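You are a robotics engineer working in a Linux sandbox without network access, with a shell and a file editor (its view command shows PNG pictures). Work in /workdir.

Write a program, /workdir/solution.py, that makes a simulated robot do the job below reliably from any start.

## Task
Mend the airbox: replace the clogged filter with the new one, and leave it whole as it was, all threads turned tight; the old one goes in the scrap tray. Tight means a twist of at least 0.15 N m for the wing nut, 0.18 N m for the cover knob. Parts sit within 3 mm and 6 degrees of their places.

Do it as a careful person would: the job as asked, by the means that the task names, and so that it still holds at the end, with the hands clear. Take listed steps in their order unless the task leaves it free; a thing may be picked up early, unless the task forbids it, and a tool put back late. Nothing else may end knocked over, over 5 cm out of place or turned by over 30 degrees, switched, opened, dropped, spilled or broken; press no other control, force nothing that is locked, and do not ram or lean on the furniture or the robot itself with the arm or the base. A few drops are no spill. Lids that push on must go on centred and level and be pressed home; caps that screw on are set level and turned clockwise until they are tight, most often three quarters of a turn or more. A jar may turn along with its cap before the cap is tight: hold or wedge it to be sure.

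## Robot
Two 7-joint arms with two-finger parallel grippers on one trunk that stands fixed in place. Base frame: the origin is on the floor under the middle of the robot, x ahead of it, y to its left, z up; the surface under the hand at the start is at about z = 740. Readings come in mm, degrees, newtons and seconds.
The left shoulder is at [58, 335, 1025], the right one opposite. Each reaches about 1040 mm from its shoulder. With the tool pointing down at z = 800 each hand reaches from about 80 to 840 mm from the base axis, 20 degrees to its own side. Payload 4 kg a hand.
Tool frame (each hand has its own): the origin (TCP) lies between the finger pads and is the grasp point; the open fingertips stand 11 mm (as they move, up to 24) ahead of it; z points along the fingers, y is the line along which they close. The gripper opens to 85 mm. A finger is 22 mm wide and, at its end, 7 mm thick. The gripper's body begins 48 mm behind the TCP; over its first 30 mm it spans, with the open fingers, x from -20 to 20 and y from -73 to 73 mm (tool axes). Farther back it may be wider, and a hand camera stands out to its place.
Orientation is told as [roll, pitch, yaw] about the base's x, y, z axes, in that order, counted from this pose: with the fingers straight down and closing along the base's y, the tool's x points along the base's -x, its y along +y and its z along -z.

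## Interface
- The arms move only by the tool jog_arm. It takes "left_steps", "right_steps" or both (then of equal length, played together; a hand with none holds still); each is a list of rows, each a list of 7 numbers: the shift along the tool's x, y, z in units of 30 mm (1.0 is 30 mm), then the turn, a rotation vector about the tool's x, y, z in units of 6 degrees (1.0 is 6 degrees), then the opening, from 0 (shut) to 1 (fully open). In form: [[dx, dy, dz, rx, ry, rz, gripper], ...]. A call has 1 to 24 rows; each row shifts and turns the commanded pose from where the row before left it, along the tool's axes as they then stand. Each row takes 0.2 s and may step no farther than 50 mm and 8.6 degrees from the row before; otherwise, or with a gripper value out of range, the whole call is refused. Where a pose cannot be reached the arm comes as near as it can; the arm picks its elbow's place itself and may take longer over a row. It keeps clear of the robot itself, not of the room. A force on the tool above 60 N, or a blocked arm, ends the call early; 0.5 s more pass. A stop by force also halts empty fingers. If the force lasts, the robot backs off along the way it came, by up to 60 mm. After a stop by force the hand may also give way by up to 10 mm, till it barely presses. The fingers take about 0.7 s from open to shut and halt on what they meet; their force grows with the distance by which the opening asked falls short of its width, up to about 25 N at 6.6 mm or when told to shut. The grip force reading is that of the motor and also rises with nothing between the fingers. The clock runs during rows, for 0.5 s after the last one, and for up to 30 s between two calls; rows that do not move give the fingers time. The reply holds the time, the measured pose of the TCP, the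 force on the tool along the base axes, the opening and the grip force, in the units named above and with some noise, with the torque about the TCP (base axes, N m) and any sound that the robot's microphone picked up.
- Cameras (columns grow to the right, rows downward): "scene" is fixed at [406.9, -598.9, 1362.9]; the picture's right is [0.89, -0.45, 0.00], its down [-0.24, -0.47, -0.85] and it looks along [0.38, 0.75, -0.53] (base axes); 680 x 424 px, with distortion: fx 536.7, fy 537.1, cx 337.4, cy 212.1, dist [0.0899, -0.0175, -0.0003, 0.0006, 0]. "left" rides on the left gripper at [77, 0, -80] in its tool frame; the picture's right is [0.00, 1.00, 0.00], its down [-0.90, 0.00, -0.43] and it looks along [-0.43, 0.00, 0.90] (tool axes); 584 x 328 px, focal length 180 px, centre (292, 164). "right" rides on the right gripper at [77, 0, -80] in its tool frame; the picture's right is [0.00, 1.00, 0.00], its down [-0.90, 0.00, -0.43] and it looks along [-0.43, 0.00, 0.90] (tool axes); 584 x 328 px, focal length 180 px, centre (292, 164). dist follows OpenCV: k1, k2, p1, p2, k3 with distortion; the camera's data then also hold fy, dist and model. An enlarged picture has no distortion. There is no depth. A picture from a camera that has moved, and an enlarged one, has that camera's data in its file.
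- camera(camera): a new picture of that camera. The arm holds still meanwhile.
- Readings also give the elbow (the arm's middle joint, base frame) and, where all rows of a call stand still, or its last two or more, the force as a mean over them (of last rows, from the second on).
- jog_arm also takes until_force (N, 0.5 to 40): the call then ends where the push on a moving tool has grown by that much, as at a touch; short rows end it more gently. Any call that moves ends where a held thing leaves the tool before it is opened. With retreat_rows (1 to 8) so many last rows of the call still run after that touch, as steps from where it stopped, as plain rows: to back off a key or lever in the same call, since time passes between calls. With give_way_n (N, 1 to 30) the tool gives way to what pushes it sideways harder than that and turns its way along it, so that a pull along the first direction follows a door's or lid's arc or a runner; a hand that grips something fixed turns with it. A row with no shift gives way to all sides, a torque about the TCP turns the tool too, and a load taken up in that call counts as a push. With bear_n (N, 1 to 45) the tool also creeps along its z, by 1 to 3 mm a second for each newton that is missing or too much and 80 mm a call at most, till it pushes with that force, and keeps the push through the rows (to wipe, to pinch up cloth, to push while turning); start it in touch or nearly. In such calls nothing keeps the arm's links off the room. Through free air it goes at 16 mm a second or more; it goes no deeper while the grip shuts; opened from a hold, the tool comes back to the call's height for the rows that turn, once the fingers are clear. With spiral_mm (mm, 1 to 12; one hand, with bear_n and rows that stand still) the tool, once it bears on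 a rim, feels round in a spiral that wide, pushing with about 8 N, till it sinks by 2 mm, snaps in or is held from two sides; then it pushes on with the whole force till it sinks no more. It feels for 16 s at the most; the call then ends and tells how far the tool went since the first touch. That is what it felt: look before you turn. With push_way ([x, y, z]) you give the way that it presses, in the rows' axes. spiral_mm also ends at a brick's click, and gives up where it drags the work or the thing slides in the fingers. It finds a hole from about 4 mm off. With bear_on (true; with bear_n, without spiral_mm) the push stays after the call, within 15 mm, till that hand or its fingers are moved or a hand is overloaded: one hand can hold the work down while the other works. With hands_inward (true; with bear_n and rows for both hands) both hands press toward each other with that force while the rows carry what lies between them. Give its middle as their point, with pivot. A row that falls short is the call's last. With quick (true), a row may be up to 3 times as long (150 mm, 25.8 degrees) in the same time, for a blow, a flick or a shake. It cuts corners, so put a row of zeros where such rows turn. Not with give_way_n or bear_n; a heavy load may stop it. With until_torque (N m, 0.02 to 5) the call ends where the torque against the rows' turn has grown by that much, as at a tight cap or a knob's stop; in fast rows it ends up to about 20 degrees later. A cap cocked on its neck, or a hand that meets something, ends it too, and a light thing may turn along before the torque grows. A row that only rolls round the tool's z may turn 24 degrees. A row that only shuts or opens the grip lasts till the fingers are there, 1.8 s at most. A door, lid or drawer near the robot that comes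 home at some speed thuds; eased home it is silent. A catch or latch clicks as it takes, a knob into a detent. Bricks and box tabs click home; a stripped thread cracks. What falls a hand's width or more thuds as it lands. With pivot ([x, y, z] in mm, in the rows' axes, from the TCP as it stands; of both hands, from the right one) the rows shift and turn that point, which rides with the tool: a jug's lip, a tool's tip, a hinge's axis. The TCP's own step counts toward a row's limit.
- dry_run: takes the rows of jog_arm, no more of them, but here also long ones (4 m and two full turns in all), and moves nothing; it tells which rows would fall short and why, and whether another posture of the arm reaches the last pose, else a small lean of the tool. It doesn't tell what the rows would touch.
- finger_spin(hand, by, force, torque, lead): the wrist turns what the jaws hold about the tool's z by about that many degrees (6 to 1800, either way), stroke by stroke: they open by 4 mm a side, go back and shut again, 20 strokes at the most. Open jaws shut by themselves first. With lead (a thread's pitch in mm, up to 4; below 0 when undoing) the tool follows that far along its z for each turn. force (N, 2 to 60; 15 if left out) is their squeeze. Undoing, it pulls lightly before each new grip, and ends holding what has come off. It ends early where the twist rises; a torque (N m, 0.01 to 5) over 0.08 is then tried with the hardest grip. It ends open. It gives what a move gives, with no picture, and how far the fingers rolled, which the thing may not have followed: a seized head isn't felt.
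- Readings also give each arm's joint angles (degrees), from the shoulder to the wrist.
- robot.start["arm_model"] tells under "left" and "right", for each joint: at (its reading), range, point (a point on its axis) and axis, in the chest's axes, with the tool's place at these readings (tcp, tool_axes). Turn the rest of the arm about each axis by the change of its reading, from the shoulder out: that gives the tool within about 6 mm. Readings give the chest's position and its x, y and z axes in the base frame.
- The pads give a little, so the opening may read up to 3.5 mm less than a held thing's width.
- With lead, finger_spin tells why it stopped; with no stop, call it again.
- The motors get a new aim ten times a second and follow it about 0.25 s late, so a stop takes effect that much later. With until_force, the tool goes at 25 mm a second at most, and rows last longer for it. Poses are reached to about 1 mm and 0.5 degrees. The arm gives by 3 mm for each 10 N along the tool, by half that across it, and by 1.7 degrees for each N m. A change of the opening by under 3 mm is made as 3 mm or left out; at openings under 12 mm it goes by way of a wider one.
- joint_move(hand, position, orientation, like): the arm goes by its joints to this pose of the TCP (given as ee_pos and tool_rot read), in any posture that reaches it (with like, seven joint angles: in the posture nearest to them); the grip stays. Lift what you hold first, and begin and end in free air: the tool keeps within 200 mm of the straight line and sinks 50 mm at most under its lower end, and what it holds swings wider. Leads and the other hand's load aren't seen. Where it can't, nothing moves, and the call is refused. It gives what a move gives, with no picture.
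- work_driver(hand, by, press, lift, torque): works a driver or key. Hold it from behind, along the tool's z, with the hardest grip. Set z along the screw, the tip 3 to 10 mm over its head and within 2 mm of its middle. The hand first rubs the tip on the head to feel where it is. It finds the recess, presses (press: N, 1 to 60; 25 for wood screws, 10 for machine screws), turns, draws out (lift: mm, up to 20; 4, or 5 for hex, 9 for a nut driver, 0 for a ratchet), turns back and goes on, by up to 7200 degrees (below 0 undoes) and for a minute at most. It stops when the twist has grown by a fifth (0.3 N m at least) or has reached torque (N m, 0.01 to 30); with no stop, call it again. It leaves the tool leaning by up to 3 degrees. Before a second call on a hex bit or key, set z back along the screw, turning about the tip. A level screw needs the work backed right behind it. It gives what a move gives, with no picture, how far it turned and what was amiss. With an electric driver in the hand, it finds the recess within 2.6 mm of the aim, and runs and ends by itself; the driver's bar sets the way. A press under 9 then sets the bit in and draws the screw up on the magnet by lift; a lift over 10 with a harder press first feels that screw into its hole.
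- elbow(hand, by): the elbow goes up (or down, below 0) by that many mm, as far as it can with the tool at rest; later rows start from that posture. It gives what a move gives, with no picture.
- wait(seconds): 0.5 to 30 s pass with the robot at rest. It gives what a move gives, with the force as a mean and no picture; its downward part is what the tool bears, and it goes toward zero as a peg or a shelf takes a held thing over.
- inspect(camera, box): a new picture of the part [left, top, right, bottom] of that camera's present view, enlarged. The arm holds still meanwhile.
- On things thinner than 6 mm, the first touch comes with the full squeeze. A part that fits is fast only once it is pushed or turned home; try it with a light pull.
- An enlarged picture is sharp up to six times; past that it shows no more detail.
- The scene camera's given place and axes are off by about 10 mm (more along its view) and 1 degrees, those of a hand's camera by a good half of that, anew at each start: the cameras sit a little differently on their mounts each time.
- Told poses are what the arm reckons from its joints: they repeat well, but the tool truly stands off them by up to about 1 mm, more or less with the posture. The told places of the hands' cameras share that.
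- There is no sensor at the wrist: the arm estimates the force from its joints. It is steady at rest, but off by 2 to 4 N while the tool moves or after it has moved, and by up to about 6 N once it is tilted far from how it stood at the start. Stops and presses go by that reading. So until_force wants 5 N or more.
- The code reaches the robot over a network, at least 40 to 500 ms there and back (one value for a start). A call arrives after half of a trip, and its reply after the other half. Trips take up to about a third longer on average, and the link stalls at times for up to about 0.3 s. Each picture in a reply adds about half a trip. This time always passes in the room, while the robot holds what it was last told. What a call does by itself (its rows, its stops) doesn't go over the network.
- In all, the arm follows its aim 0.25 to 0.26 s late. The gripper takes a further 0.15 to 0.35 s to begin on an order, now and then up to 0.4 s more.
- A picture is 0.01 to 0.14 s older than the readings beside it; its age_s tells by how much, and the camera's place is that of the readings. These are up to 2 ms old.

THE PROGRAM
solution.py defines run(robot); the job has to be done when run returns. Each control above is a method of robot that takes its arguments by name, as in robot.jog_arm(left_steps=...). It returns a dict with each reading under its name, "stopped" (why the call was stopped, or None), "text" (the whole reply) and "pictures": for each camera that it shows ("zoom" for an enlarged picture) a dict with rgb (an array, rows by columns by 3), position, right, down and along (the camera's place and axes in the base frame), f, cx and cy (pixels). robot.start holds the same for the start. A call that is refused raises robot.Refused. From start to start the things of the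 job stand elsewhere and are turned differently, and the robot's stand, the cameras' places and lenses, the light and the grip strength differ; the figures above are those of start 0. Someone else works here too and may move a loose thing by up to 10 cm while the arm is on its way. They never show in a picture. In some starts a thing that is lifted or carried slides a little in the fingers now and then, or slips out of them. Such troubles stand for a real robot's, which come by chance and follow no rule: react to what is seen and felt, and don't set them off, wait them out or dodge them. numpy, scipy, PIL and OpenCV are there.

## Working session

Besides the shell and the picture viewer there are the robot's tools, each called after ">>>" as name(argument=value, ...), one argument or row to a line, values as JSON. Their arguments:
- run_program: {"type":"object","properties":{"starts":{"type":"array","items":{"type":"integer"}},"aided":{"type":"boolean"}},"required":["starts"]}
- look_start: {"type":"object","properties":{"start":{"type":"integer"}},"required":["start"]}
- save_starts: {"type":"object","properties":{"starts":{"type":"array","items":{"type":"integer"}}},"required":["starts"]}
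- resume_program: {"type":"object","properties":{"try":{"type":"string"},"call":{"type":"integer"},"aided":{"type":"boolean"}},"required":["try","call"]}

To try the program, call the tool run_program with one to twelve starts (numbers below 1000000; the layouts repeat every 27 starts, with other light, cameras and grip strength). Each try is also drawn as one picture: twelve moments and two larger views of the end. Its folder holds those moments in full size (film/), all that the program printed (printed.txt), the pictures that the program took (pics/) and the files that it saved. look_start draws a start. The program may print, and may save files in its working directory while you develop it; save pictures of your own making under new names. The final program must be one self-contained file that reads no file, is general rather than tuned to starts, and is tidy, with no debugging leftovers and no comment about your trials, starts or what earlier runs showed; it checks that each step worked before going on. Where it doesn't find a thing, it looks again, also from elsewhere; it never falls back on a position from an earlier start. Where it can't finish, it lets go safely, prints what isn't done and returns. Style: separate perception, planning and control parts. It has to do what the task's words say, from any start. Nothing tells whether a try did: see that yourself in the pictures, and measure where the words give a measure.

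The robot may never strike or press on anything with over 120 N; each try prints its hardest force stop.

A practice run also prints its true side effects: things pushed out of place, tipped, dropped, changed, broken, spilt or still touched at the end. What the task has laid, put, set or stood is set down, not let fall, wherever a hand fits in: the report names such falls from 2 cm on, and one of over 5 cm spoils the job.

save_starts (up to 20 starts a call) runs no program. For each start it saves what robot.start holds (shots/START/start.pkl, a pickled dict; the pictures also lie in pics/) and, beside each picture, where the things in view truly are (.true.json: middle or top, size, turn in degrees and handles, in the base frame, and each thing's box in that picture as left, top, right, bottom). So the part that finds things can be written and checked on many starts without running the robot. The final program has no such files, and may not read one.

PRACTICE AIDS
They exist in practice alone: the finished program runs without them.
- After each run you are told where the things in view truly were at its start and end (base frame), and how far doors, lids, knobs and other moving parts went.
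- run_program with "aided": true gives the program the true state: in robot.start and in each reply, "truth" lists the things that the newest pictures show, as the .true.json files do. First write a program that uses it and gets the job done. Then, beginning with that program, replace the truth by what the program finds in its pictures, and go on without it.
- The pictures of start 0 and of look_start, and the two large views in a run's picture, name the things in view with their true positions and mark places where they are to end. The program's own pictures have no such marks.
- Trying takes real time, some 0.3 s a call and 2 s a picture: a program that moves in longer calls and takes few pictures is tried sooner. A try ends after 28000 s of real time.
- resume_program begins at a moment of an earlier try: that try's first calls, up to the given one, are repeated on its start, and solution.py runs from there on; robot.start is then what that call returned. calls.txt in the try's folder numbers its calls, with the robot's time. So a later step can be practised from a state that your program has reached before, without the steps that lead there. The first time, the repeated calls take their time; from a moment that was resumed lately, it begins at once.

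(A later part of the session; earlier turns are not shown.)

>>> run_program(
  starts=[1023,40,11,1007],
  aided=true,
)

```text
start 1023: the program ran to its end; ended at 1232 s after 548 calls; force stops 0; side effects: none; picture: runs/040_start1023/film.png
truly, at the start (base frame, mm): new filter middle [561.0, -189.0, 765.0], turned -31.0 degrees; airbox cover middle [650.0, 50.0, 819.0], turned -90.0 degrees; cover knob middle [650.0, 50.0, 878.0], turned -90.0 degrees; scrap tray top [663.0, 315.0, 744.0], turned -113.0 degrees
truly, at the end (base frame, mm): new filter middle [651.0, 50.0, 795.0], turned -90.0 degrees; airbox cover middle [651.0, 50.0, 819.0], turned -90.0 degrees; cover knob middle [650.0, 50.0, 878.0], turned -111.0 degrees; clogged filter middle [664.0, 314.0, 769.0], turned 67.0 degrees; scrap tray top [663.0, 315.0, 744.0], turned -113.0 degrees; scrap tray middle [663.0, 315.0, 755.0], turned -113.0 degrees
#254 the new filter is not as it was; looking for it again
#548 real seconds 1208

start 40: the program ran to its end; ended at 1242 s after 612 calls; force stops 0; side effects: none; picture: runs/040_start40/film.png
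truly, at the start (base frame, mm): new filter middle [611.0, -232.0, 765.0], turned 120.0 degrees; airbox cover middle [600.0, 0.0, 819.0], turned -90.0 degrees; cover knob middle [600.0, 0.0, 878.0], turned -90.0 degrees; scrap tray top [489.0, 236.0, 744.0], turned -82.0 degrees; scrap tray middle [489.0, 236.0, 755.0], turned -82.0 degrees
truly, at the end (base frame, mm): new filter middle [600.0, -1.0, 795.0], turned 90.0 degrees; airbox cover middle [600.0, -1.0, 819.0], turned -90.0 degrees; cover knob middle [600.0, 0.0, 878.0], turned -116.0 degrees; clogged filter middle [490.0, 236.0, 769.0], turned -82.0 degrees; scrap tray middle [489.0, 236.0, 755.0], turned -82.0 degrees
#96 the cover left the fingers; looking for it again
#110 the cover left the fingers; looking for it again
#274 the clogged filter left the fingers; looking for it again
#480 the cover left the fingers; looking for it again
#612 real seconds 1205

start 11: the program ran to its end; ended at 1222 s after 562 calls; force stops 0; side effects: none; picture: runs/040_start11/film.png
truly, at the start (base frame, mm): new filter middle [499.0, 40.0, 765.0], turned -176.0 degrees; airbox cover middle [650.0, 100.0, 819.0], turned -90.0 degrees; cover knob middle [650.0, 100.0, 878.0], turned -90.0 degrees; scrap tray top [644.0, 351.0, 744.0], turned -95.0 degrees; scrap tray middle [644.0, 351.0, 755.0], turned -95.0 degrees
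truly, at the end (base frame, mm): new filter middle [650.0, 99.0, 795.0], turned 90.0 degrees; airbox cover middle [649.0, 100.0, 819.0], turned -90.0 degrees; cover knob middle [650.0, 100.0, 878.0], turned -147.0 degrees; clogged filter middle [644.0, 355.0, 769.0], turned 85.0 degrees; scrap tray middle [644.0, 351.0, 755.0], turned -95.0 degrees
#82 the cover knob left the fingers; looking for it again
#125 the cover knob is not as it was; looking for it again
#562 real seconds 1148

start 1007: the program ran to its end; ended at 1054 s after 480 calls; force stops 0; side effects: none; picture: runs/040_start1007/film.png
truly, at the start (base frame, mm): new filter middle [542.0, 5.0, 765.0], turned 167.0 degrees; airbox cover middle [650.0, 50.0, 819.0], turned -90.0 degrees; cover knob middle [650.0, 50.0, 878.0], turned -90.0 degrees; scrap tray top [608.0, 256.0, 744.0], turned -111.0 degrees; scrap tray middle [608.0, 256.0, 755.0], turned -111.0 degrees
truly, at the end (base frame, mm): new filter middle [651.0, 50.0, 795.0], turned 90.0 degrees; airbox cover middle [651.0, 50.0, 819.0], turned -90.0 degrees; cover knob middle [650.0, 50.0, 878.0], turned -111.0 degrees; scrap tray middle [608.0, 256.0, 755.0], turned -111.0 degrees
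#4 joint move
#480 real seconds 1051
```

```bash
cd /workdir; ls; ls runs | tail -20; ls dev; for d in runs/040_*; do echo == $d; grep MOUNT $d/log.txt | tail -4; cat $d/printed.txt | tail -15; done
```

```text
dev
dev_016
dev_020
dev_027
dev_031
dev_035
dev_038
pics
runs
shots
solution.py
start0
037_start50
037_start51
037_start52
037_start53
038_start1000
038_start1002
038_start1005
038_start1007
038_start1009
038_start1012
038_start1014
038_start1016
038_start1019
038_start1021
038_start1023
038_start1026
040_start1007
040_start1023
040_start11
040_start40
build.sh
cal0.npy
cal0.py
cal1.py
cal2.py
cl.sh
col.py
dbg.py
dl.py
drops.py
e1.py
e2.py
e3.py
e4.py
e5.py
e6.py
e7.py
e8.py
e9.py
ed.py
exp_drop.py
exp_giveup.py
exp_jam.py
exp_joint.py
exp_loop.py
exp_tip.py
explib.py
lib.py
mont.py
p0_geometry.py
p1_parts.py
p2_perception.py
p3_planning.py
p4_control.py
p5_job.py
pr.sh
refit.py
t1.py
t10.py
t11.py
t12.py
t13.py
t14.py
t15.py
t16.py
t17.py
t18.py
t19.py
t2.py
t3.py
t4.py
t5.py
t6.py
t7.py
t8.py
t9.py
vw.py
== runs/040_start1007
   MOUNT #402 yaw 94 raw [0.03, -0.25, -0.4] bias [0.14, -0.48, -0.03] mount [-0.06, 0.02, -0.01] resid [0.1, -0.29, 0.36]
   MOUNT #408 yaw 95 raw [0.24, -0.62, -0.23] bias [0.14, -0.48, -0.03] mount [-0.06, 0.02, -0.02] resid [-0.11, 0.08, 0.19]
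   MOUNT #411 yaw -90 raw [0.02, -0.02, -0.1] bias [0.13, -0.47, -0.03] mount [-0.07, 0.02, -0.02] resid [0.13, -0.38, 0.05]
   MOUNT #477 yaw -114 raw [0.34, 0.02, -0.3] bias [0.13, -0.46, -0.03] mount [-0.08, 0.02, -0.02] resid [-0.15, -0.41, 0.24]
#4 joint move
#480 real seconds 1051
== runs/040_start1023
   MOUNT #457 yaw 162 raw [-4.32, 1.01, -7.4] bias [-0.65, -0.04, -0.08] mount [3.31, 0.03, -7.06] resid [0.51, -0.07, 0.26]
   MOUNT #464 yaw 162 raw [-3.64, 1.3, -7.43] bias [-0.64, -0.04, -0.08] mount [3.31, 0.02, -7.07] resid [-0.14, -0.34, 0.29]
   MOUNT #466 yaw -90 raw [-0.28, -2.64, -6.97] bias [-0.64, -0.02, -0.08] mount [3.3, 0.04, -7.06] resid [-0.36, -0.69, -0.17]
   MOUNT #545 yaw -117 raw [-1.93, -3.06, -6.57] bias [-0.63, -0.02, -0.08] mount [3.3, 0.04, -7.05] resid [-0.18, 0.08, -0.56]
#254 the new filter is not as it was; looking for it again
#548 real seconds 1208
== runs/040_start11
   MOUNT #486 yaw 135 raw [-0.19, -0.54, 0.33] bias [-0.1, -0.42, 0.03] mount [-0.04, 0.0, -0.1] resid [0.12, 0.09, -0.4]
   MOUNT #493 yaw 135 raw [-0.1, -0.15, -0.6] bias [-0.1, -0.41, 0.03] mount [-0.04, 0.0, -0.11] resid [0.02, -0.3, 0.53]
   MOUNT #495 yaw -76 raw [0.05, -0.35, 0.3] bias [-0.1, -0.41, 0.03] mount [-0.04, 0.01, -0.1] resid [-0.15, -0.02, -0.37]
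   MOUNT #559 yaw -88 raw [-0.33, -0.38, 0.03] bias [-0.1, -0.41, 0.03] mount [-0.04, 0.0, -0.09] resid [0.23, 0.01, -0.1]
#82 the cover knob left the fingers; looking for it again
#125 the cover knob is not as it was; looking for it again
#562 real seconds 1148
== runs/040_start40
   MOUNT #526 yaw 162 raw [-0.19, 0.32, -0.23] bias [-0.16, 0.38, 0.02] mount [-0.05, -0.01, -0.13] resid [0.08, 0.06, 0.12]
   MOUNT #532 yaw 162 raw [0.11, 0.22, 0.17] bias [-0.16, 0.38, 0.02] mount [-0.05, -0.0, -0.12] resid [-0.22, 0.15, -0.28]
   MOUNT #534 yaw -90 raw [-0.59, 0.88, -0.27] bias [-0.17, 0.39, 0.02] mount [-0.06, -0.01, -0.13] resid [0.41, -0.43, 0.16]
   MOUNT #609 yaw -120 raw [-0.05, 0.55, -0.03] bias [-0.17, 0.39, 0.02] mount [-0.07, -0.01, -0.13] resid [-0.09, -0.1, -0.08]
#96 the cover left the fingers; looking for it again
#110 the cover left the fingers; looking for it again
#274 the clogged filter left the fingers; looking for it again
#480 the cover left the fingers; looking for it again
#612 real seconds 1205
```

```bash
cd /workdir; for d in runs/040_*; do echo == $d; grep -i "tighten" $d/log.txt | cut -c1-220 | tail -12; grep "LOC.*clogged" $d/log.txt | tail -1 | cut -c1-200; done
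```

```text
== runs/040_start1007
#459 t1008 l mount>screw_down>tighten n23 d[-0.0, 0.0, -0.0] r-40 g0 {'until_torque': 0.35} -> [650.3, 50.7, 894.2] [0.0, -0.2, 114.6] F[-1.2, 0.7, -4.1] Mz-0.15 w33.3 J[36,57,32,47,-27,82,52]  
#460 t1015 l mount>screw_down>tighten n23 d[-0.0, 0.0, -0.0] r-40 g0 {'until_torque': 0.35} -> [650.4, 50.7, 893.9] [0.0, -0.2, 74.8] F[-1.4, 1.0, -1.9] Mz-0.05 w33.3 J[34,56,25,47,-20,80,90]  
#461 t1020 l mount>screw_down>tighten n23 d[-0.0, 0.0, -0.0] r-40 g0 {'until_torque': 0.35} -> [650.4, 50.6, 893.7] [0.1, -0.2, 34.9] F[-3.1, 2.7, -1.7] Mz-0.01 w33.3 J[31,55,17,47,-14,79,126]  
#466 t1035 l mount>screw_down>tighten n23 d[-0.0, 0.0, -0.0] r-40 g0 {'until_torque': 0.35} -> [650.1, 50.3, 894.2] [0.0, -0.2, -99.4] F[-2.9, 1.9, 1.9] Mz0.22 w32.6 J[43,62,58,48,-48,88,-85] STOP stopped in row 8 (left 
#467 t1036 l mount>screw_down>tighten n4 d[-0.0, 0.0, -0.0] r-3 g0  -> [650.1, 50.3, 894.1] [0.1, -0.2, -101.1] F[-1.1, 1.7, 1.4] Mz0.12 w32.6 J[43,62,57,48,-48,88,-83]  
#468 t1037 l mount>screw_down>tighten n4 d[-0.0, 0.0, -0.0] r-3 g0  -> [650.1, 50.3, 894.1] [0.1, -0.3, -103.6] F[-0.7, 1.5, 0.2] Mz0.21 w32.6 J[43,62,57,48,-48,88,-81]  
#469 t1039 l mount>screw_down>tighten n4 d[-0.0, 0.0, -0.0] r-3 g0  -> [650.1, 50.3, 894.1] [0.1, -0.3, -105.9] F[0.7, -0.1, 0.6] Mz0.39 w32.6 J[43,61,56,48,-47,88,-79]  
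#470 t1040 l mount>screw_down>tighten n4 d[-0.0, 0.0, -0.0] r-3 g0  -> [650.1, 50.3, 894.0] [0.1, -0.3, -108.5] F[-1.3, 2.0, 0.6] Mz0.31 w32.6 J[43,61,56,48,-47,87,-76]  
#471 t1042 l mount>screw_down>tighten n4 d[-0.0, 0.0, -0.0] r-2 g0  -> [650.1, 50.4, 894.0] [0.1, -0.3, -110.9] F[-1.3, 1.7, 1.0] Mz0.24 w33.3 J[43,61,55,48,-46,87,-74]  
#472 t1043 l mount>screw_down>tighten n4 d[-0.0, 0.0, -0.0] r-2 g0  -> [650.1, 50.4, 893.9] [0.1, -0.3, -113.3] F[0.0, -0.8, 1.3] Mz0.50 w33.3 J[43,61,55,48,-46,87,-72]  
#473 t1044 l mount>screw_down>tighten>open n2 d[-0.0, 0.0, -0.0] r-0 g52  -> [650.1, 50.4, 893.9] [0.1, -0.3, -114.3] F[-0.1, 1.8, 0.7] Mz-0.06 w52.0 J[43,61,55,48,-46,87,-71]  
#474 t1046 l mount>screw_down>tighten n3 d[-0.0, 0.0, -0.0] r-0 g52  -> [650.1, 50.4, 893.9] [0.1, -0.3, -114.3] F[-0.1, 1.9, 0.7] Mz-0.06 w52.0 J[43,61,55,48,-46,87,-71]  
   LOC #232 scrap>find_on_table>look clogged filter ok shares [0.89, 0.89, 0.88] col 0.91 pose [609.47, 257.04, 744.03, 0.0, 0.0, 67.87] TRUE [609.0, 257.0] 744.0 68.0 0
== runs/040_start1023
#528 t1195 l mount>screw_down>tighten n21 d[-0.0, 0.0, -0.0] r-35 g0 {'until_torque': 0.35} -> [650.3, 49.6, 894.5] [-0.1, -0.2, 34.5] F[5.1, -3.4, 0.9] Mz-0.10 w33.1 J[32,55,18,47,-15,79,127]  
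#532 t1207 l mount>screw_down>tighten n23 d[-0.0, 0.0, -0.0] r-40 g0 {'until_torque': 0.35} -> [649.9, 49.1, 893.8] [0.0, 0.0, -97.7] F[1.4, 0.3, -1.2] Mz-0.38 w32.8 J[44,62,58,48,-49,88,-87] STOP stopped in row 7 (left 
#533 t1208 l mount>screw_down>tighten n4 d[-0.0, 0.0, -0.0] r-3 g0  -> [649.9, 49.1, 893.7] [0.0, 0.0, -99.2] F[0.9, -0.3, -0.9] Mz-0.09 w32.8 J[44,62,58,48,-49,88,-85]  
#534 t1210 l mount>screw_down>tighten n4 d[-0.0, 0.0, -0.0] r-2 g0  -> [649.9, 49.1, 893.7] [0.0, 0.0, -101.7] F[1.1, -3.1, 1.2] Mz0.20 w32.8 J[43,62,58,48,-48,88,-83]  
#535 t1212 l mount>screw_down>tighten n4 d[-0.0, 0.0, -0.0] r-2 g0  -> [649.9, 49.1, 893.7] [0.0, -0.1, -104.2] F[-1.7, -3.1, 1.3] Mz0.16 w32.8 J[43,62,57,48,-48,88,-81]  
#536 t1213 l mount>screw_down>tighten n4 d[-0.0, 0.0, -0.0] r-3 g0  -> [649.9, 49.2, 893.6] [0.0, -0.1, -106.7] F[1.4, -3.5, 0.6] Mz0.31 w32.8 J[43,62,57,48,-48,88,-78]  
#537 t1215 l mount>screw_down>tighten n4 d[-0.0, 0.0, -0.0] r-3 g0  -> [649.9, 49.2, 893.6] [0.0, -0.1, -108.9] F[0.9, -3.7, -0.5] Mz0.29 w33.1 J[43,62,56,48,-47,88,-76]  
#538 t1216 l mount>screw_down>tighten n4 d[-0.0, 0.0, -0.0] r-2 g0  -> [649.9, 49.2, 893.5] [0.1, -0.1, -111.5] F[0.7, -3.1, -1.4] Mz0.37 w33.1 J[43,61,56,48,-47,87,-74]  
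#539 t1218 l mount>screw_down>tighten n4 d[-0.0, 0.0, -0.0] r-2 g0  -> [650.0, 49.6, 893.5] [0.1, -0.1, -114.0] F[3.0, 0.2, 0.1] Mz0.28 w33.6 J[43,61,55,48,-46,87,-71]  
#540 t1220 l mount>screw_down>tighten n4 d[-0.0, 0.0, -0.0] r-3 g0  -> [650.0, 49.6, 893.4] [0.1, -0.1, -116.3] F[0.8, -1.3, 0.6] Mz0.41 w33.9 J[43,61,55,48,-46,87,-69]  
#541 t1221 l mount>screw_down>tighten>open n2 d[-0.0, 0.0, -0.0] r-0 g52  -> [649.8, 49.4, 893.8] [0.0, -0.1, -117.4] F[-1.1, 0.2, -0.4] Mz-0.07 w52.8 J[43,61,55,48,-46,87,-68]  
#542 t1223 l mount>screw_down>tighten n3 d[-0.0, 0.0, -0.0] r-0 g52  -> [649.8, 49.4, 893.6] [0.0, -0.1, -117.4] F[-0.9, 0.3, -0.5] Mz-0.07 w52.8 J[43,61,55,48,-46,87,-68]  
   LOC #229 scrap>find_on_table>look clogged filter ok shares [0.86, 0.85, 0.85] col 0.86 pose [663.23, 313.12, 744.38, 0.0, 0.0, 67.75] TRUE [664.0, 314.0] 744.0 67.0 0
== runs/040_start11
#542 t1174 l mount>screw_down>tighten n23 d[-0.0, 0.0, -0.0] r-40 g0 {'until_torque': 0.35} -> [650.0, 100.8, 894.4] [0.4, 0.0, 158.3] F[0.7, -3.2, 2.5] Mz0.17 w32.8 J[36,55,40,55,-33,80,18]  
#543 t1180 l mount>screw_down>tighten n23 d[-0.0, 0.0, -0.0] r-40 g0 {'until_torque': 0.35} -> [650.1, 100.9, 894.3] [0.4, -0.1, 118.6] F[1.8, -1.5, -0.8] Mz0.13 w32.8 J[34,54,32,54,-26,79,54]  
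#544 t1185 l mount>screw_down>tighten n23 d[-0.0, 0.0, -0.0] r-40 g0 {'until_torque': 0.35} -> [650.3, 100.8, 894.1] [0.5, -0.1, 78.4] F[0.7, 1.3, -0.9] Mz0.08 w32.8 J[31,53,25,53,-20,78,91]  
#545 t1192 l mount>screw_down>tighten n23 d[-0.0, 0.0, -0.0] r-40 g0 {'until_torque': 0.35} -> [650.3, 100.7, 894.2] [0.2, -0.1, 44.5] F[-0.4, -1.0, 1.2] Mz0.00 w32.8 J[28,52,17,54,-14,76,122] STOP stopped in row 18 (lef
#546 t1194 l mount>screw_down>tighten n4 d[-0.0, 0.0, -0.0] r-3 g0  -> [650.3, 100.8, 894.2] [0.1, -0.1, 42.5] F[-1.2, -1.4, 3.1] Mz0.46 w32.8 J[28,52,17,54,-14,76,124]  
#547 t1196 l mount>screw_down>tighten>open n2 d[-0.0, 0.0, -0.0] r-0 g52  -> [650.3, 100.4, 893.3] [0.1, -0.1, 42.2] F[-0.8, -1.5, 1.0] Mz0.24 w51.6 J[28,52,17,54,-13,76,124]  
#548 t1197 l mount>screw_down>tighten n3 d[-0.0, 0.0, -0.0] r-0 g52  -> [650.2, 100.5, 893.3] [0.1, -0.1, 42.2] F[-0.8, -1.5, 1.1] Mz0.25 w51.6 J[28,52,17,54,-13,76,124]  
#552 t1207 l mount>screw_down>tighten n23 d[-0.0, 0.0, -0.0] r-40 g0 {'until_torque': 0.35} -> [649.9, 100.6, 893.9] [0.1, 0.0, -83.5] F[-1.9, -0.8, 1.7] Mz-0.02 w33.2 J[43,61,62,55,-50,87,-93] STOP stopped in row 4 (lef
#553 t1209 l mount>screw_down>tighten n4 d[-0.0, 0.0, -0.0] r-2 g0  -> [649.9, 100.6, 893.9] [0.1, -0.1, -85.0] F[0.8, -1.6, 1.3] Mz0.38 w33.2 J[43,60,62,55,-50,86,-91]  
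#554 t1210 l mount>screw_down>tighten n4 d[-0.0, 0.0, -0.0] r-3 g0  -> [649.9, 100.6, 893.8] [0.2, -0.1, -87.5] F[1.1, -1.0, 0.8] Mz0.45 w33.5 J[43,60,61,56,-50,86,-89]  
#555 t1212 l mount>screw_down>tighten>open n2 d[-0.0, 0.0, -0.0] r-0 g52  -> [649.9, 100.6, 893.9] [0.2, -0.1, -88.1] F[-0.3, 0.1, 1.1] Mz0.13 w52.0 J[43,60,61,56,-50,86,-88]  
#556 t1213 l mount>screw_down>tighten n3 d[-0.0, 0.0, -0.0] r-0 g52  -> [649.9, 100.6, 893.9] [0.2, -0.1, -88.1] F[-0.4, 0.0, 1.1] Mz0.14 w52.0 J[43,60,61,56,-50,86,-88]  
   LOC #307 scrap>find_on_table>look clogged filter ok shares [0.88, 0.88, 0.88] col 0.92 pose [643.75, 354.85, 744.4, 0.0, 0.0, 85.02] TRUE [644.0, 355.0] 744.0 85.0 0
== runs/040_start40
#592 t1195 l mount>screw_down>tighten n23 d[-0.0, 0.0, -0.0] r-40 g0 {'until_torque': 0.35} -> [599.7, 0.4, 894.3] [-0.2, -0.2, 148.6] F[-2.5, 2.9, 1.1] Mz-0.03 w33.3 J[45,54,35,54,-28,79,15]  
#593 t1201 l mount>screw_down>tighten n23 d[-0.0, 0.0, -0.0] r-40 g0 {'until_torque': 0.35} -> [599.9, 0.5, 894.1] [-0.1, -0.2, 108.5] F[-3.0, 3.0, 1.2] Mz-0.01 w33.3 J[42,53,27,54,-22,77,52]  
#594 t1206 l mount>screw_down>tighten n23 d[-0.0, 0.0, -0.0] r-40 g0 {'until_torque': 0.35} -> [600.1, 0.5, 893.9] [0.0, -0.2, 68.4] F[-2.1, 2.3, 0.3] Mz0.01 w33.3 J[39,52,19,54,-15,76,88]  
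#595 t1212 l mount>screw_down>tighten n23 d[-0.0, 0.0, -0.0] r-40 g0 {'until_torque': 0.35} -> [600.3, 0.3, 893.8] [0.2, 0.0, 28.6] F[0.5, 0.1, 1.6] Mz0.09 w33.3 J[36,52,11,54,-8,75,125]  
#599 t1224 l mount>screw_down>tighten n23 d[-0.0, 0.0, -0.0] r-40 g0 {'until_torque': 0.35} -> [599.8, -0.2, 894.2] [0.0, -0.2, -107.5] F[1.3, 1.8, 1.0] Mz-0.61 w32.9 J[52,59,56,55,-46,84,-81] STOP stopped in row 10 (lef
#600 t1225 l mount>screw_down>tighten n4 d[-0.0, 0.0, -0.0] r-2 g0  -> [599.8, -0.2, 894.2] [0.0, -0.2, -108.5] F[1.5, 0.5, 1.5] Mz0.30 w32.9 J[52,59,56,55,-45,84,-80]  
#601 t1227 l mount>screw_down>tighten n4 d[-0.0, 0.0, -0.0] r-2 g0  -> [599.8, -0.2, 894.1] [0.0, -0.2, -110.8] F[1.6, -0.1, 0.7] Mz0.38 w32.9 J[51,58,55,55,-45,84,-78]  
#602 t1228 l mount>screw_down>tighten n4 d[-0.0, 0.0, -0.0] r-2 g0  -> [599.8, -0.2, 893.9] [0.0, -0.3, -113.3] F[-1.6, 0.5, 0.2] Mz0.30 w33.3 J[51,58,55,55,-44,84,-76]  
#603 t1230 l mount>screw_down>tighten n4 d[-0.0, 0.0, -0.0] r-2 g0  -> [599.7, -0.1, 893.8] [0.1, -0.3, -115.6] F[-0.4, 1.5, 0.5] Mz0.20 w33.3 J[51,58,54,55,-44,84,-73]  
#604 t1231 l mount>screw_down>tighten n4 d[-0.0, 0.0, -0.0] r-3 g0  -> [599.8, -0.1, 893.8] [0.0, -0.4, -118.1] F[1.9, -1.4, 0.3] Mz0.50 w33.3 J[51,58,54,55,-44,84,-71]  
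#605 t1232 l mount>screw_down>tighten>open n2 d[-0.0, 0.0, -0.0] r-0 g52  -> [599.7, -0.4, 894.2] [0.0, -0.3, -119.2] F[-0.3, 1.6, 0.6] Mz-0.10 w52.2 J[51,58,53,55,-44,84,-70]  
#606 t1234 l mount>screw_down>tighten n3 d[-0.0, 0.0, -0.0] r-0 g52  -> [599.7, -0.3, 894.1] [0.0, -0.3, -119.1] F[-0.3, 1.6, 0.7] Mz-0.10 w52.2 J[51,58,53,55,-44,84,-70]  
   LOC #299 scrap>find_on_table>look clogged filter ok shares [0.8, 0.8, 0.8] col 0.97 pose [489.94, 236.27, 744.24, -0.0, 0.0, -82.26] TRUE [490.0, 236.0] 744.0 -82.0 0
```

```bash
cd /workdir/dev; cat build.sh; cat p0_geometry.py p1_parts.py
```

```text
#!/bin/bash
# build.sh [extra files]: the program, with development logging and extras appended if any are named
cd /workdir/dev
cat p0_geometry.py p1_parts.py p2_perception.py p3_planning.py p4_control.py p5_job.py "$@" > ../solution.py
python3 -m pyflakes ../solution.py 2>/dev/null; python3 -c "import ast;ast.parse(open('/workdir/solution.py').read())"; wc -l ../solution.py
"""Mend the airbox: replace its clogged filter and put it together again.

From the bottom up the stud carries the filter, the sealing plate, the wing nut, the cover and the knob.  The hand
nearest to the airbox does all the work on the stud; the other one passes the filters where that hand can't reach.

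Lengths are in mm, angles in degrees.  A pose is a 4 x 4 matrix in the base frame.  A part's frame has its origin in
the middle of its underside, x along its length and z up.  A hand's frame has its origin at the TCP and is the tool
frame turned half round its y: z points up the fingers, so that a hand and the part it holds have the same axes.
"""
import itertools
import math
from collections import Counter
from contextlib import suppress
from dataclasses import dataclass
from functools import cached_property

import cv2
import numpy as np
from scipy import ndimage
from scipy.spatial import ConvexHull
from scipy.spatial.transform import Rotation


class Trouble(Exception):
    """A step did not work, and the job can't go on."""


class Mishap(Trouble):
    """A part was missed, has slipped or is not where it should be; it has to be looked for and taken again."""

    def __init__(self, part, what):
        super().__init__(f'the {part.name} {what}')
        self.part = part


# ======================================================================================================================
# Geometry
# ======================================================================================================================

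def wrap(angle, period=360.0):
    return (angle + period / 2) % period - period / 2


def heading(angle):
    return np.array([math.cos(math.radians(angle)), math.sin(math.radians(angle))])


def bearing(vector):
    return math.degrees(math.atan2(vector[1], vector[0]))


def length(vector):
    return float(np.linalg.norm(vector))


def turn(vector):
    return Rotation.from_rotvec(vector, degrees=True).as_matrix()


def frame(position, rotation):
    pose = np.eye(4)
    pose[:3, :3], pose[:3, 3] = rotation, position
    return pose


def level_pose(xy, z, yaw):
    return frame([xy[0], xy[1], z], turn([0, 0, yaw]))


def nudge(step):
    """The pose change for a shift and a rotation vector, given as six numbers."""
    return frame(step[:3], turn(step[3:]))


def steps_of(change):
    """The six numbers that nudge takes for this pose change."""
    return np.concatenate([change[:3, 3], Rotation.from_matrix(change[:3, :3]).as_rotvec(degrees=True)])


def moved(pose, dx=0.0, dy=0.0, dz=0.0):
    return frame(pose[:3, 3] + [dx, dy, dz], pose[:3, :3])


def at_height(pose, z):
    return moved(pose, dz=z - pose[2, 3])


def apply(pose, points):
    return np.asarray(points) @ pose[:3, :3].T + pose[:3, 3]


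def inverse(pose):
    return frame(-pose[:3, :3].T @ pose[:3, 3], pose[:3, :3].T)


def xy_of(pose):
    return pose[:2, 3]


def yaw_of(pose):
    return bearing([pose[0, 0] + pose[1, 1], pose[1, 0] - pose[0, 1]])


def tilt_of(pose):
    return math.degrees(math.acos(min(1.0, max(-1.0, pose[2, 2]))))


def upright(pose):
    return level_pose(xy_of(pose), pose[2, 3], yaw_of(pose))


def stadium(long, wide, count=16):
    """The outline of an oval with straight sides; a circle where it is as long as wide."""
    arc = np.array([heading(a) for a in np.linspace(-90, 90, count + 1)]) * wide / 2 + [(long - wide) / 2, 0]
    return np.vstack([arc, -arc])


def rectangle(x0, x1, y0, y1):
    return np.array([[x0, y0], [x1, y0], [x1, y1], [x0, y1]], float)


def lifted(outline, z):
    return np.column_stack([outline, np.full(len(outline), float(z))])


def prism(outline, z0, z1):
    return np.vstack([lifted(outline, z0), lifted(outline, z1)])


def along_line(line, spacing):
    """Evenly spaced points on a closed line, and its direction at each of them."""
    sides = np.roll(line, -1, axis=0) - line
    sizes = np.linalg.norm(sides, axis=1)
    ends = np.cumsum(sizes)
    marks = np.arange(spacing / 2, ends[-1], spacing)
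    index = np.searchsorted(ends, marks)
    tangents = sides[index] / sizes[index, None]
    return line[index] + tangents * (marks - ends[index] + sizes[index])[:, None], tangents


def planes_of(corners):
    """The half spaces (n . p + d <= 0) of the convex hull of some corners."""
    return np.unique(ConvexHull(corners).equations.round(5), axis=0)


def depth_in(planes, points):
    """How far inside a convex solid each point lies; below zero for those outside."""
    return -(points @ planes[:, :3].T + planes[:, 3]).max(axis=1)


def hidden_by(planes, points, eye):
    """Which points have this convex solid between them and the eye."""
    start = points @ planes[:, :3].T + planes[:, 3] + 0.25
    slope = (eye - points) @ planes[:, :3].T
    crossing = -start / np.where(np.abs(slope) < 1e-9, 1e-9, slope)
    enter = np.where(slope < 0, crossing, 0.0).max(axis=1)
    leave = np.where(slope >= 0, crossing, 1.0).min(axis=1)
    return np.maximum(enter, 0.0) < np.minimum(leave, 1.0)


# ======================================================================================================================
# The things of the job
# ======================================================================================================================

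TABLE = 740.0
STUD_TOP = 138.0            # over the table
TRAY_FLOOR = 4.0
FULL_OPENING = 85.0
UPRIGHT, ON_SIDE, ON_END, INVERTED = (0, 0, 0), (90, 0, 0), (0, 90, 0), (180, 0, 0)
ON_WINGS, ON_SHOULDER = (130, 0, 0), (145, 0, 0)


@dataclass(eq=False)
class Part:
    name: str
    solids: list            # convex pieces, each given by the corners of two like faces
    lines: list = ()        # closed lines that show as edges in a picture, the rim of its top first
    colour: str = None      # what it looks like; bare metal mirrors whatever is around
    period: float = 180.0   # the turn after which it looks the same; 0 for a round one
    rests: list = ()        # the other ways than upright in which it can lie on a level, as rotation vectors
    seat: float = 0.0       # its underside over the table, when it is home on the stud
    width: float = 0.0      # between the pads
    opening: float = 0.0    # of the jaws, to come and go
    grip: float = 0.0       # the TCP over its underside
    pinches: list = ()      # ways to hold it however it lies: the point between the pads, and the span to one of them
    ledges: tuple = ()      # heights of its underside at which it can catch on its way down the stud
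    pitch: float = 0.0      # of its thread
    stroke: float = 0.0     # how far one grip turns it

    def __post_init__(self):
        self.corners = np.vstack(self.solids)
        self.height = self.corners[:, 2].max()
        self.radius = np.linalg.norm(self.corners[:, :2], axis=1).max()
        self.middle = np.array([0, 0, self.height / 2])
        self.planes = [planes_of(solid) for solid in self.solids]
        self.spacing = self.radius / 18
        self.samples = [along_line(line, self.spacing) for line in self.lines]

    def edges_from(self, eye):
        """Points on its lines and on the outlines of its sides as seen from here, and the way along each."""
        samples = list(self.samples)
        for near, far in (np.split(solid, 2) for solid in self.solids):
            deep = length(far[0] - near[0])
            axis, rays = (far[0] - near[0]) / deep, near - eye
            sideways = np.cross(axis, rays.mean(axis=0))
            angles = np.arctan2(rays @ sideways, rays @ np.cross(sideways, axis))
            marks = np.arange(self.spacing / 2, deep, self.spacing)[:, None]
            samples += [(near[i] + marks * axis, 0 * marks + axis) for i in (angles.argmin(), angles.argmax())]
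        return (np.vstack(column) for column in zip(*samples))

    def planes_at(self, pose):
        return [planes @ inverse(pose) for planes in self.planes]

    def place_at(self, pose):
        """Where its middle is, seen from above."""
        return apply(pose, self.middle)[:2]

    def foot_at(self, pose):
        return apply(pose, self.corners)[:, 2].min()

    def turned_over(self, pose):
        """Its pose the other way up, with its main body in the same place."""
        return pose @ nudge([0, 0, 2 * self.solids[0][:, 2].mean(), 180, 0, 0])

    def laid(self, rotation, xy, z):
        """Its pose when it is turned like this, with its middle over a place and its lowest point at z."""
        pose = frame([0, 0, 0], rotation)
        return moved(pose, *(xy - self.place_at(pose)), z - self.foot_at(pose))


def circle(radius, z):
    return lifted(stadium(2 * radius, 2 * radius), z)


def knob_outline():
    angles = np.arange(0, 360, 2.5)
    off_lobe = np.radians(wrap(angles, 60))
    lobe = 13.5 * np.cos(off_lobe) + np.sqrt(np.maximum(4.78 ** 2 - (13.5 * np.sin(off_lobe)) ** 2, 0))
    return np.array([heading(a) for a in angles]) * np.maximum(lobe, 14.3)[:, None]


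def knob_solids():
    lobes = [apply(level_pose([0, 0], 0, angle), prism(stadium(36.4, 9.4), 4.5, 20)) for angle in (0, 60, 120)]
    return [prism(stadium(28.4, 28.4), 4.5, 20), prism(stadium(22, 22), 0, 5), *lobes]


def wing_face(end, y):
    profile = [(6.2, 10), (10.4, 17), (15.8, 18), (18.9, 15.7), (18.9, 8), (9.2, 1.2), (6.2, 1.2)]
    return np.array([(end * x, y, z) for x, z in profile])


def across(z, width, angles):
    """Pinches across a part's axis."""
    return [([0, 0, z], [*(heading(angle) * width / 2), 0]) for angle in angles]


def filter_part(name, colour):
    outline = stadium(88, 54)
    lines = [lifted(outline, z) for z in (50, 44, 6, 0)] + [circle(12.5, z) for z in (50, 0)]
    return Part(name, [prism(outline, 0, 50)], lines, colour, rests=(ON_SIDE, ON_END),
                seat=30, width=54, opening=66, grip=65,
                pinches=across(46, 54, [90]) + [([0, y, 25], [0, 0, 25]) for y in (-21, 21)], ledges=(34,))


def tray_solids():
    walls = [rectangle(x, x + 3, -65, 65) for x in (-80, 77)] + [rectangle(-80, 80, y, y + 3) for y in (-65, 62)]
    return [prism(rectangle(-80, 80, -65, 65), 0, TRAY_FLOOR), *(prism(wall, 0, 30) for wall in walls)]


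NEW_FILTER = filter_part('new filter', 'red')
OLD_FILTER = filter_part('clogged filter', 'rust')
PLATE = Part('sealing plate', [prism(stadium(42, 42), 0, 10)],
             [circle(radius, z) for radius in (21, 4.5) for z in (10, 0)], period=0, rests=(ON_SIDE,),
             seat=80, width=42, opening=60, grip=25, pinches=across(5, 42, range(0, 180, 15)), ledges=(STUD_TOP, 101))
NUT = Part('wing nut', [prism(stadium(16.7, 16.7), 0, 10)]
           + [np.vstack([wing_face(end, -1.75), wing_face(end, 1.75)]) for end in (-1, 1)],
           [circle(radius, z) for radius in (8.3, 4.2) for z in (10, 0)]
           + [wing_face(end, y) for end in (-1, 1) for y in (-1.75, 1.75)], rests=(ON_SIDE, ON_WINGS),
           seat=90, width=17, opening=50, grip=26, pinches=across(5, 17, [90]) + across(12, 38, [0]),
           ledges=(STUD_TOP, 101), pitch=1.25, stroke=180)
COVER = Part('cover', [prism(stadium(112, 78), 0, 84), prism(stadium(66, 38), 80, 98)],
             [lifted(stadium(112, 78), 84), lifted(stadium(66, 38), 98), lifted(stadium(112, 78), 0)], 'olive',
             rests=(ON_SIDE, ON_END, ON_SHOULDER, INVERTED), seat=30, width=38, opening=56, grip=108,
             pinches=across(92, 38, [90]) + across(92, 66, [0]) + across(8, 78, [90]), ledges=(54, 34))
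KNOB = Part('cover knob', knob_solids(),
            [lifted(knob_outline(), z) for z in (20, 4.5)] + [circle(radius, 0) for radius in (11, 3.2)],
            'black', period=60, rests=(ON_SIDE, INVERTED), seat=128, width=33, opening=52, grip=26,
            pinches=across(12, 33, (30, 90, 150)) + across(12, 36.4, (0, 60, 120)),
            ledges=(STUD_TOP,), pitch=1.0, stroke=240)
TRAY = Part('scrap tray', tray_solids(), [lifted(rectangle(-77, 77, -62, 62), z) for z in (30, TRAY_FLOOR)], 'red')
BASE = Part('airbox', [prism(rectangle(-74, 74, -54, 54), 0, 10), prism(stadium(114, 82), 0, 34),
                       prism(rectangle(-40, 40, 50, 134), 0, 92), prism(stadium(8.5, 8.5), 0, STUD_TOP)])
FILTERS = (NEW_FILTER, OLD_FILTER)
STACK = (KNOB, COVER, NUT, PLATE)


def fingertip(opening):
    """The z of the fingers' ends in the hand's frame."""
    return -24.5 + 13.0 * (opening / FULL_OPENING) ** 3


def finger_solids(opening):
    """The fingers and the gripper's body in the hand's frame, a little oversize."""
    tip = fingertip(opening)
    solids = [prism(rectangle(-22, 22, -75, 75), 42, 110)]
    for side in (-1, 1):
        inner, outer, link = side * opening / 2, side * (opening / 2 + 14), side * (opening / 2 + 38)
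        solids.append(prism(rectangle(-11.5, 11.5, inner, outer), tip + 2, tip + 50))
        solids.append(prism(rectangle(-18, 18, inner + 3 * side, link), tip + 38, tip + 60))
    return solids
```

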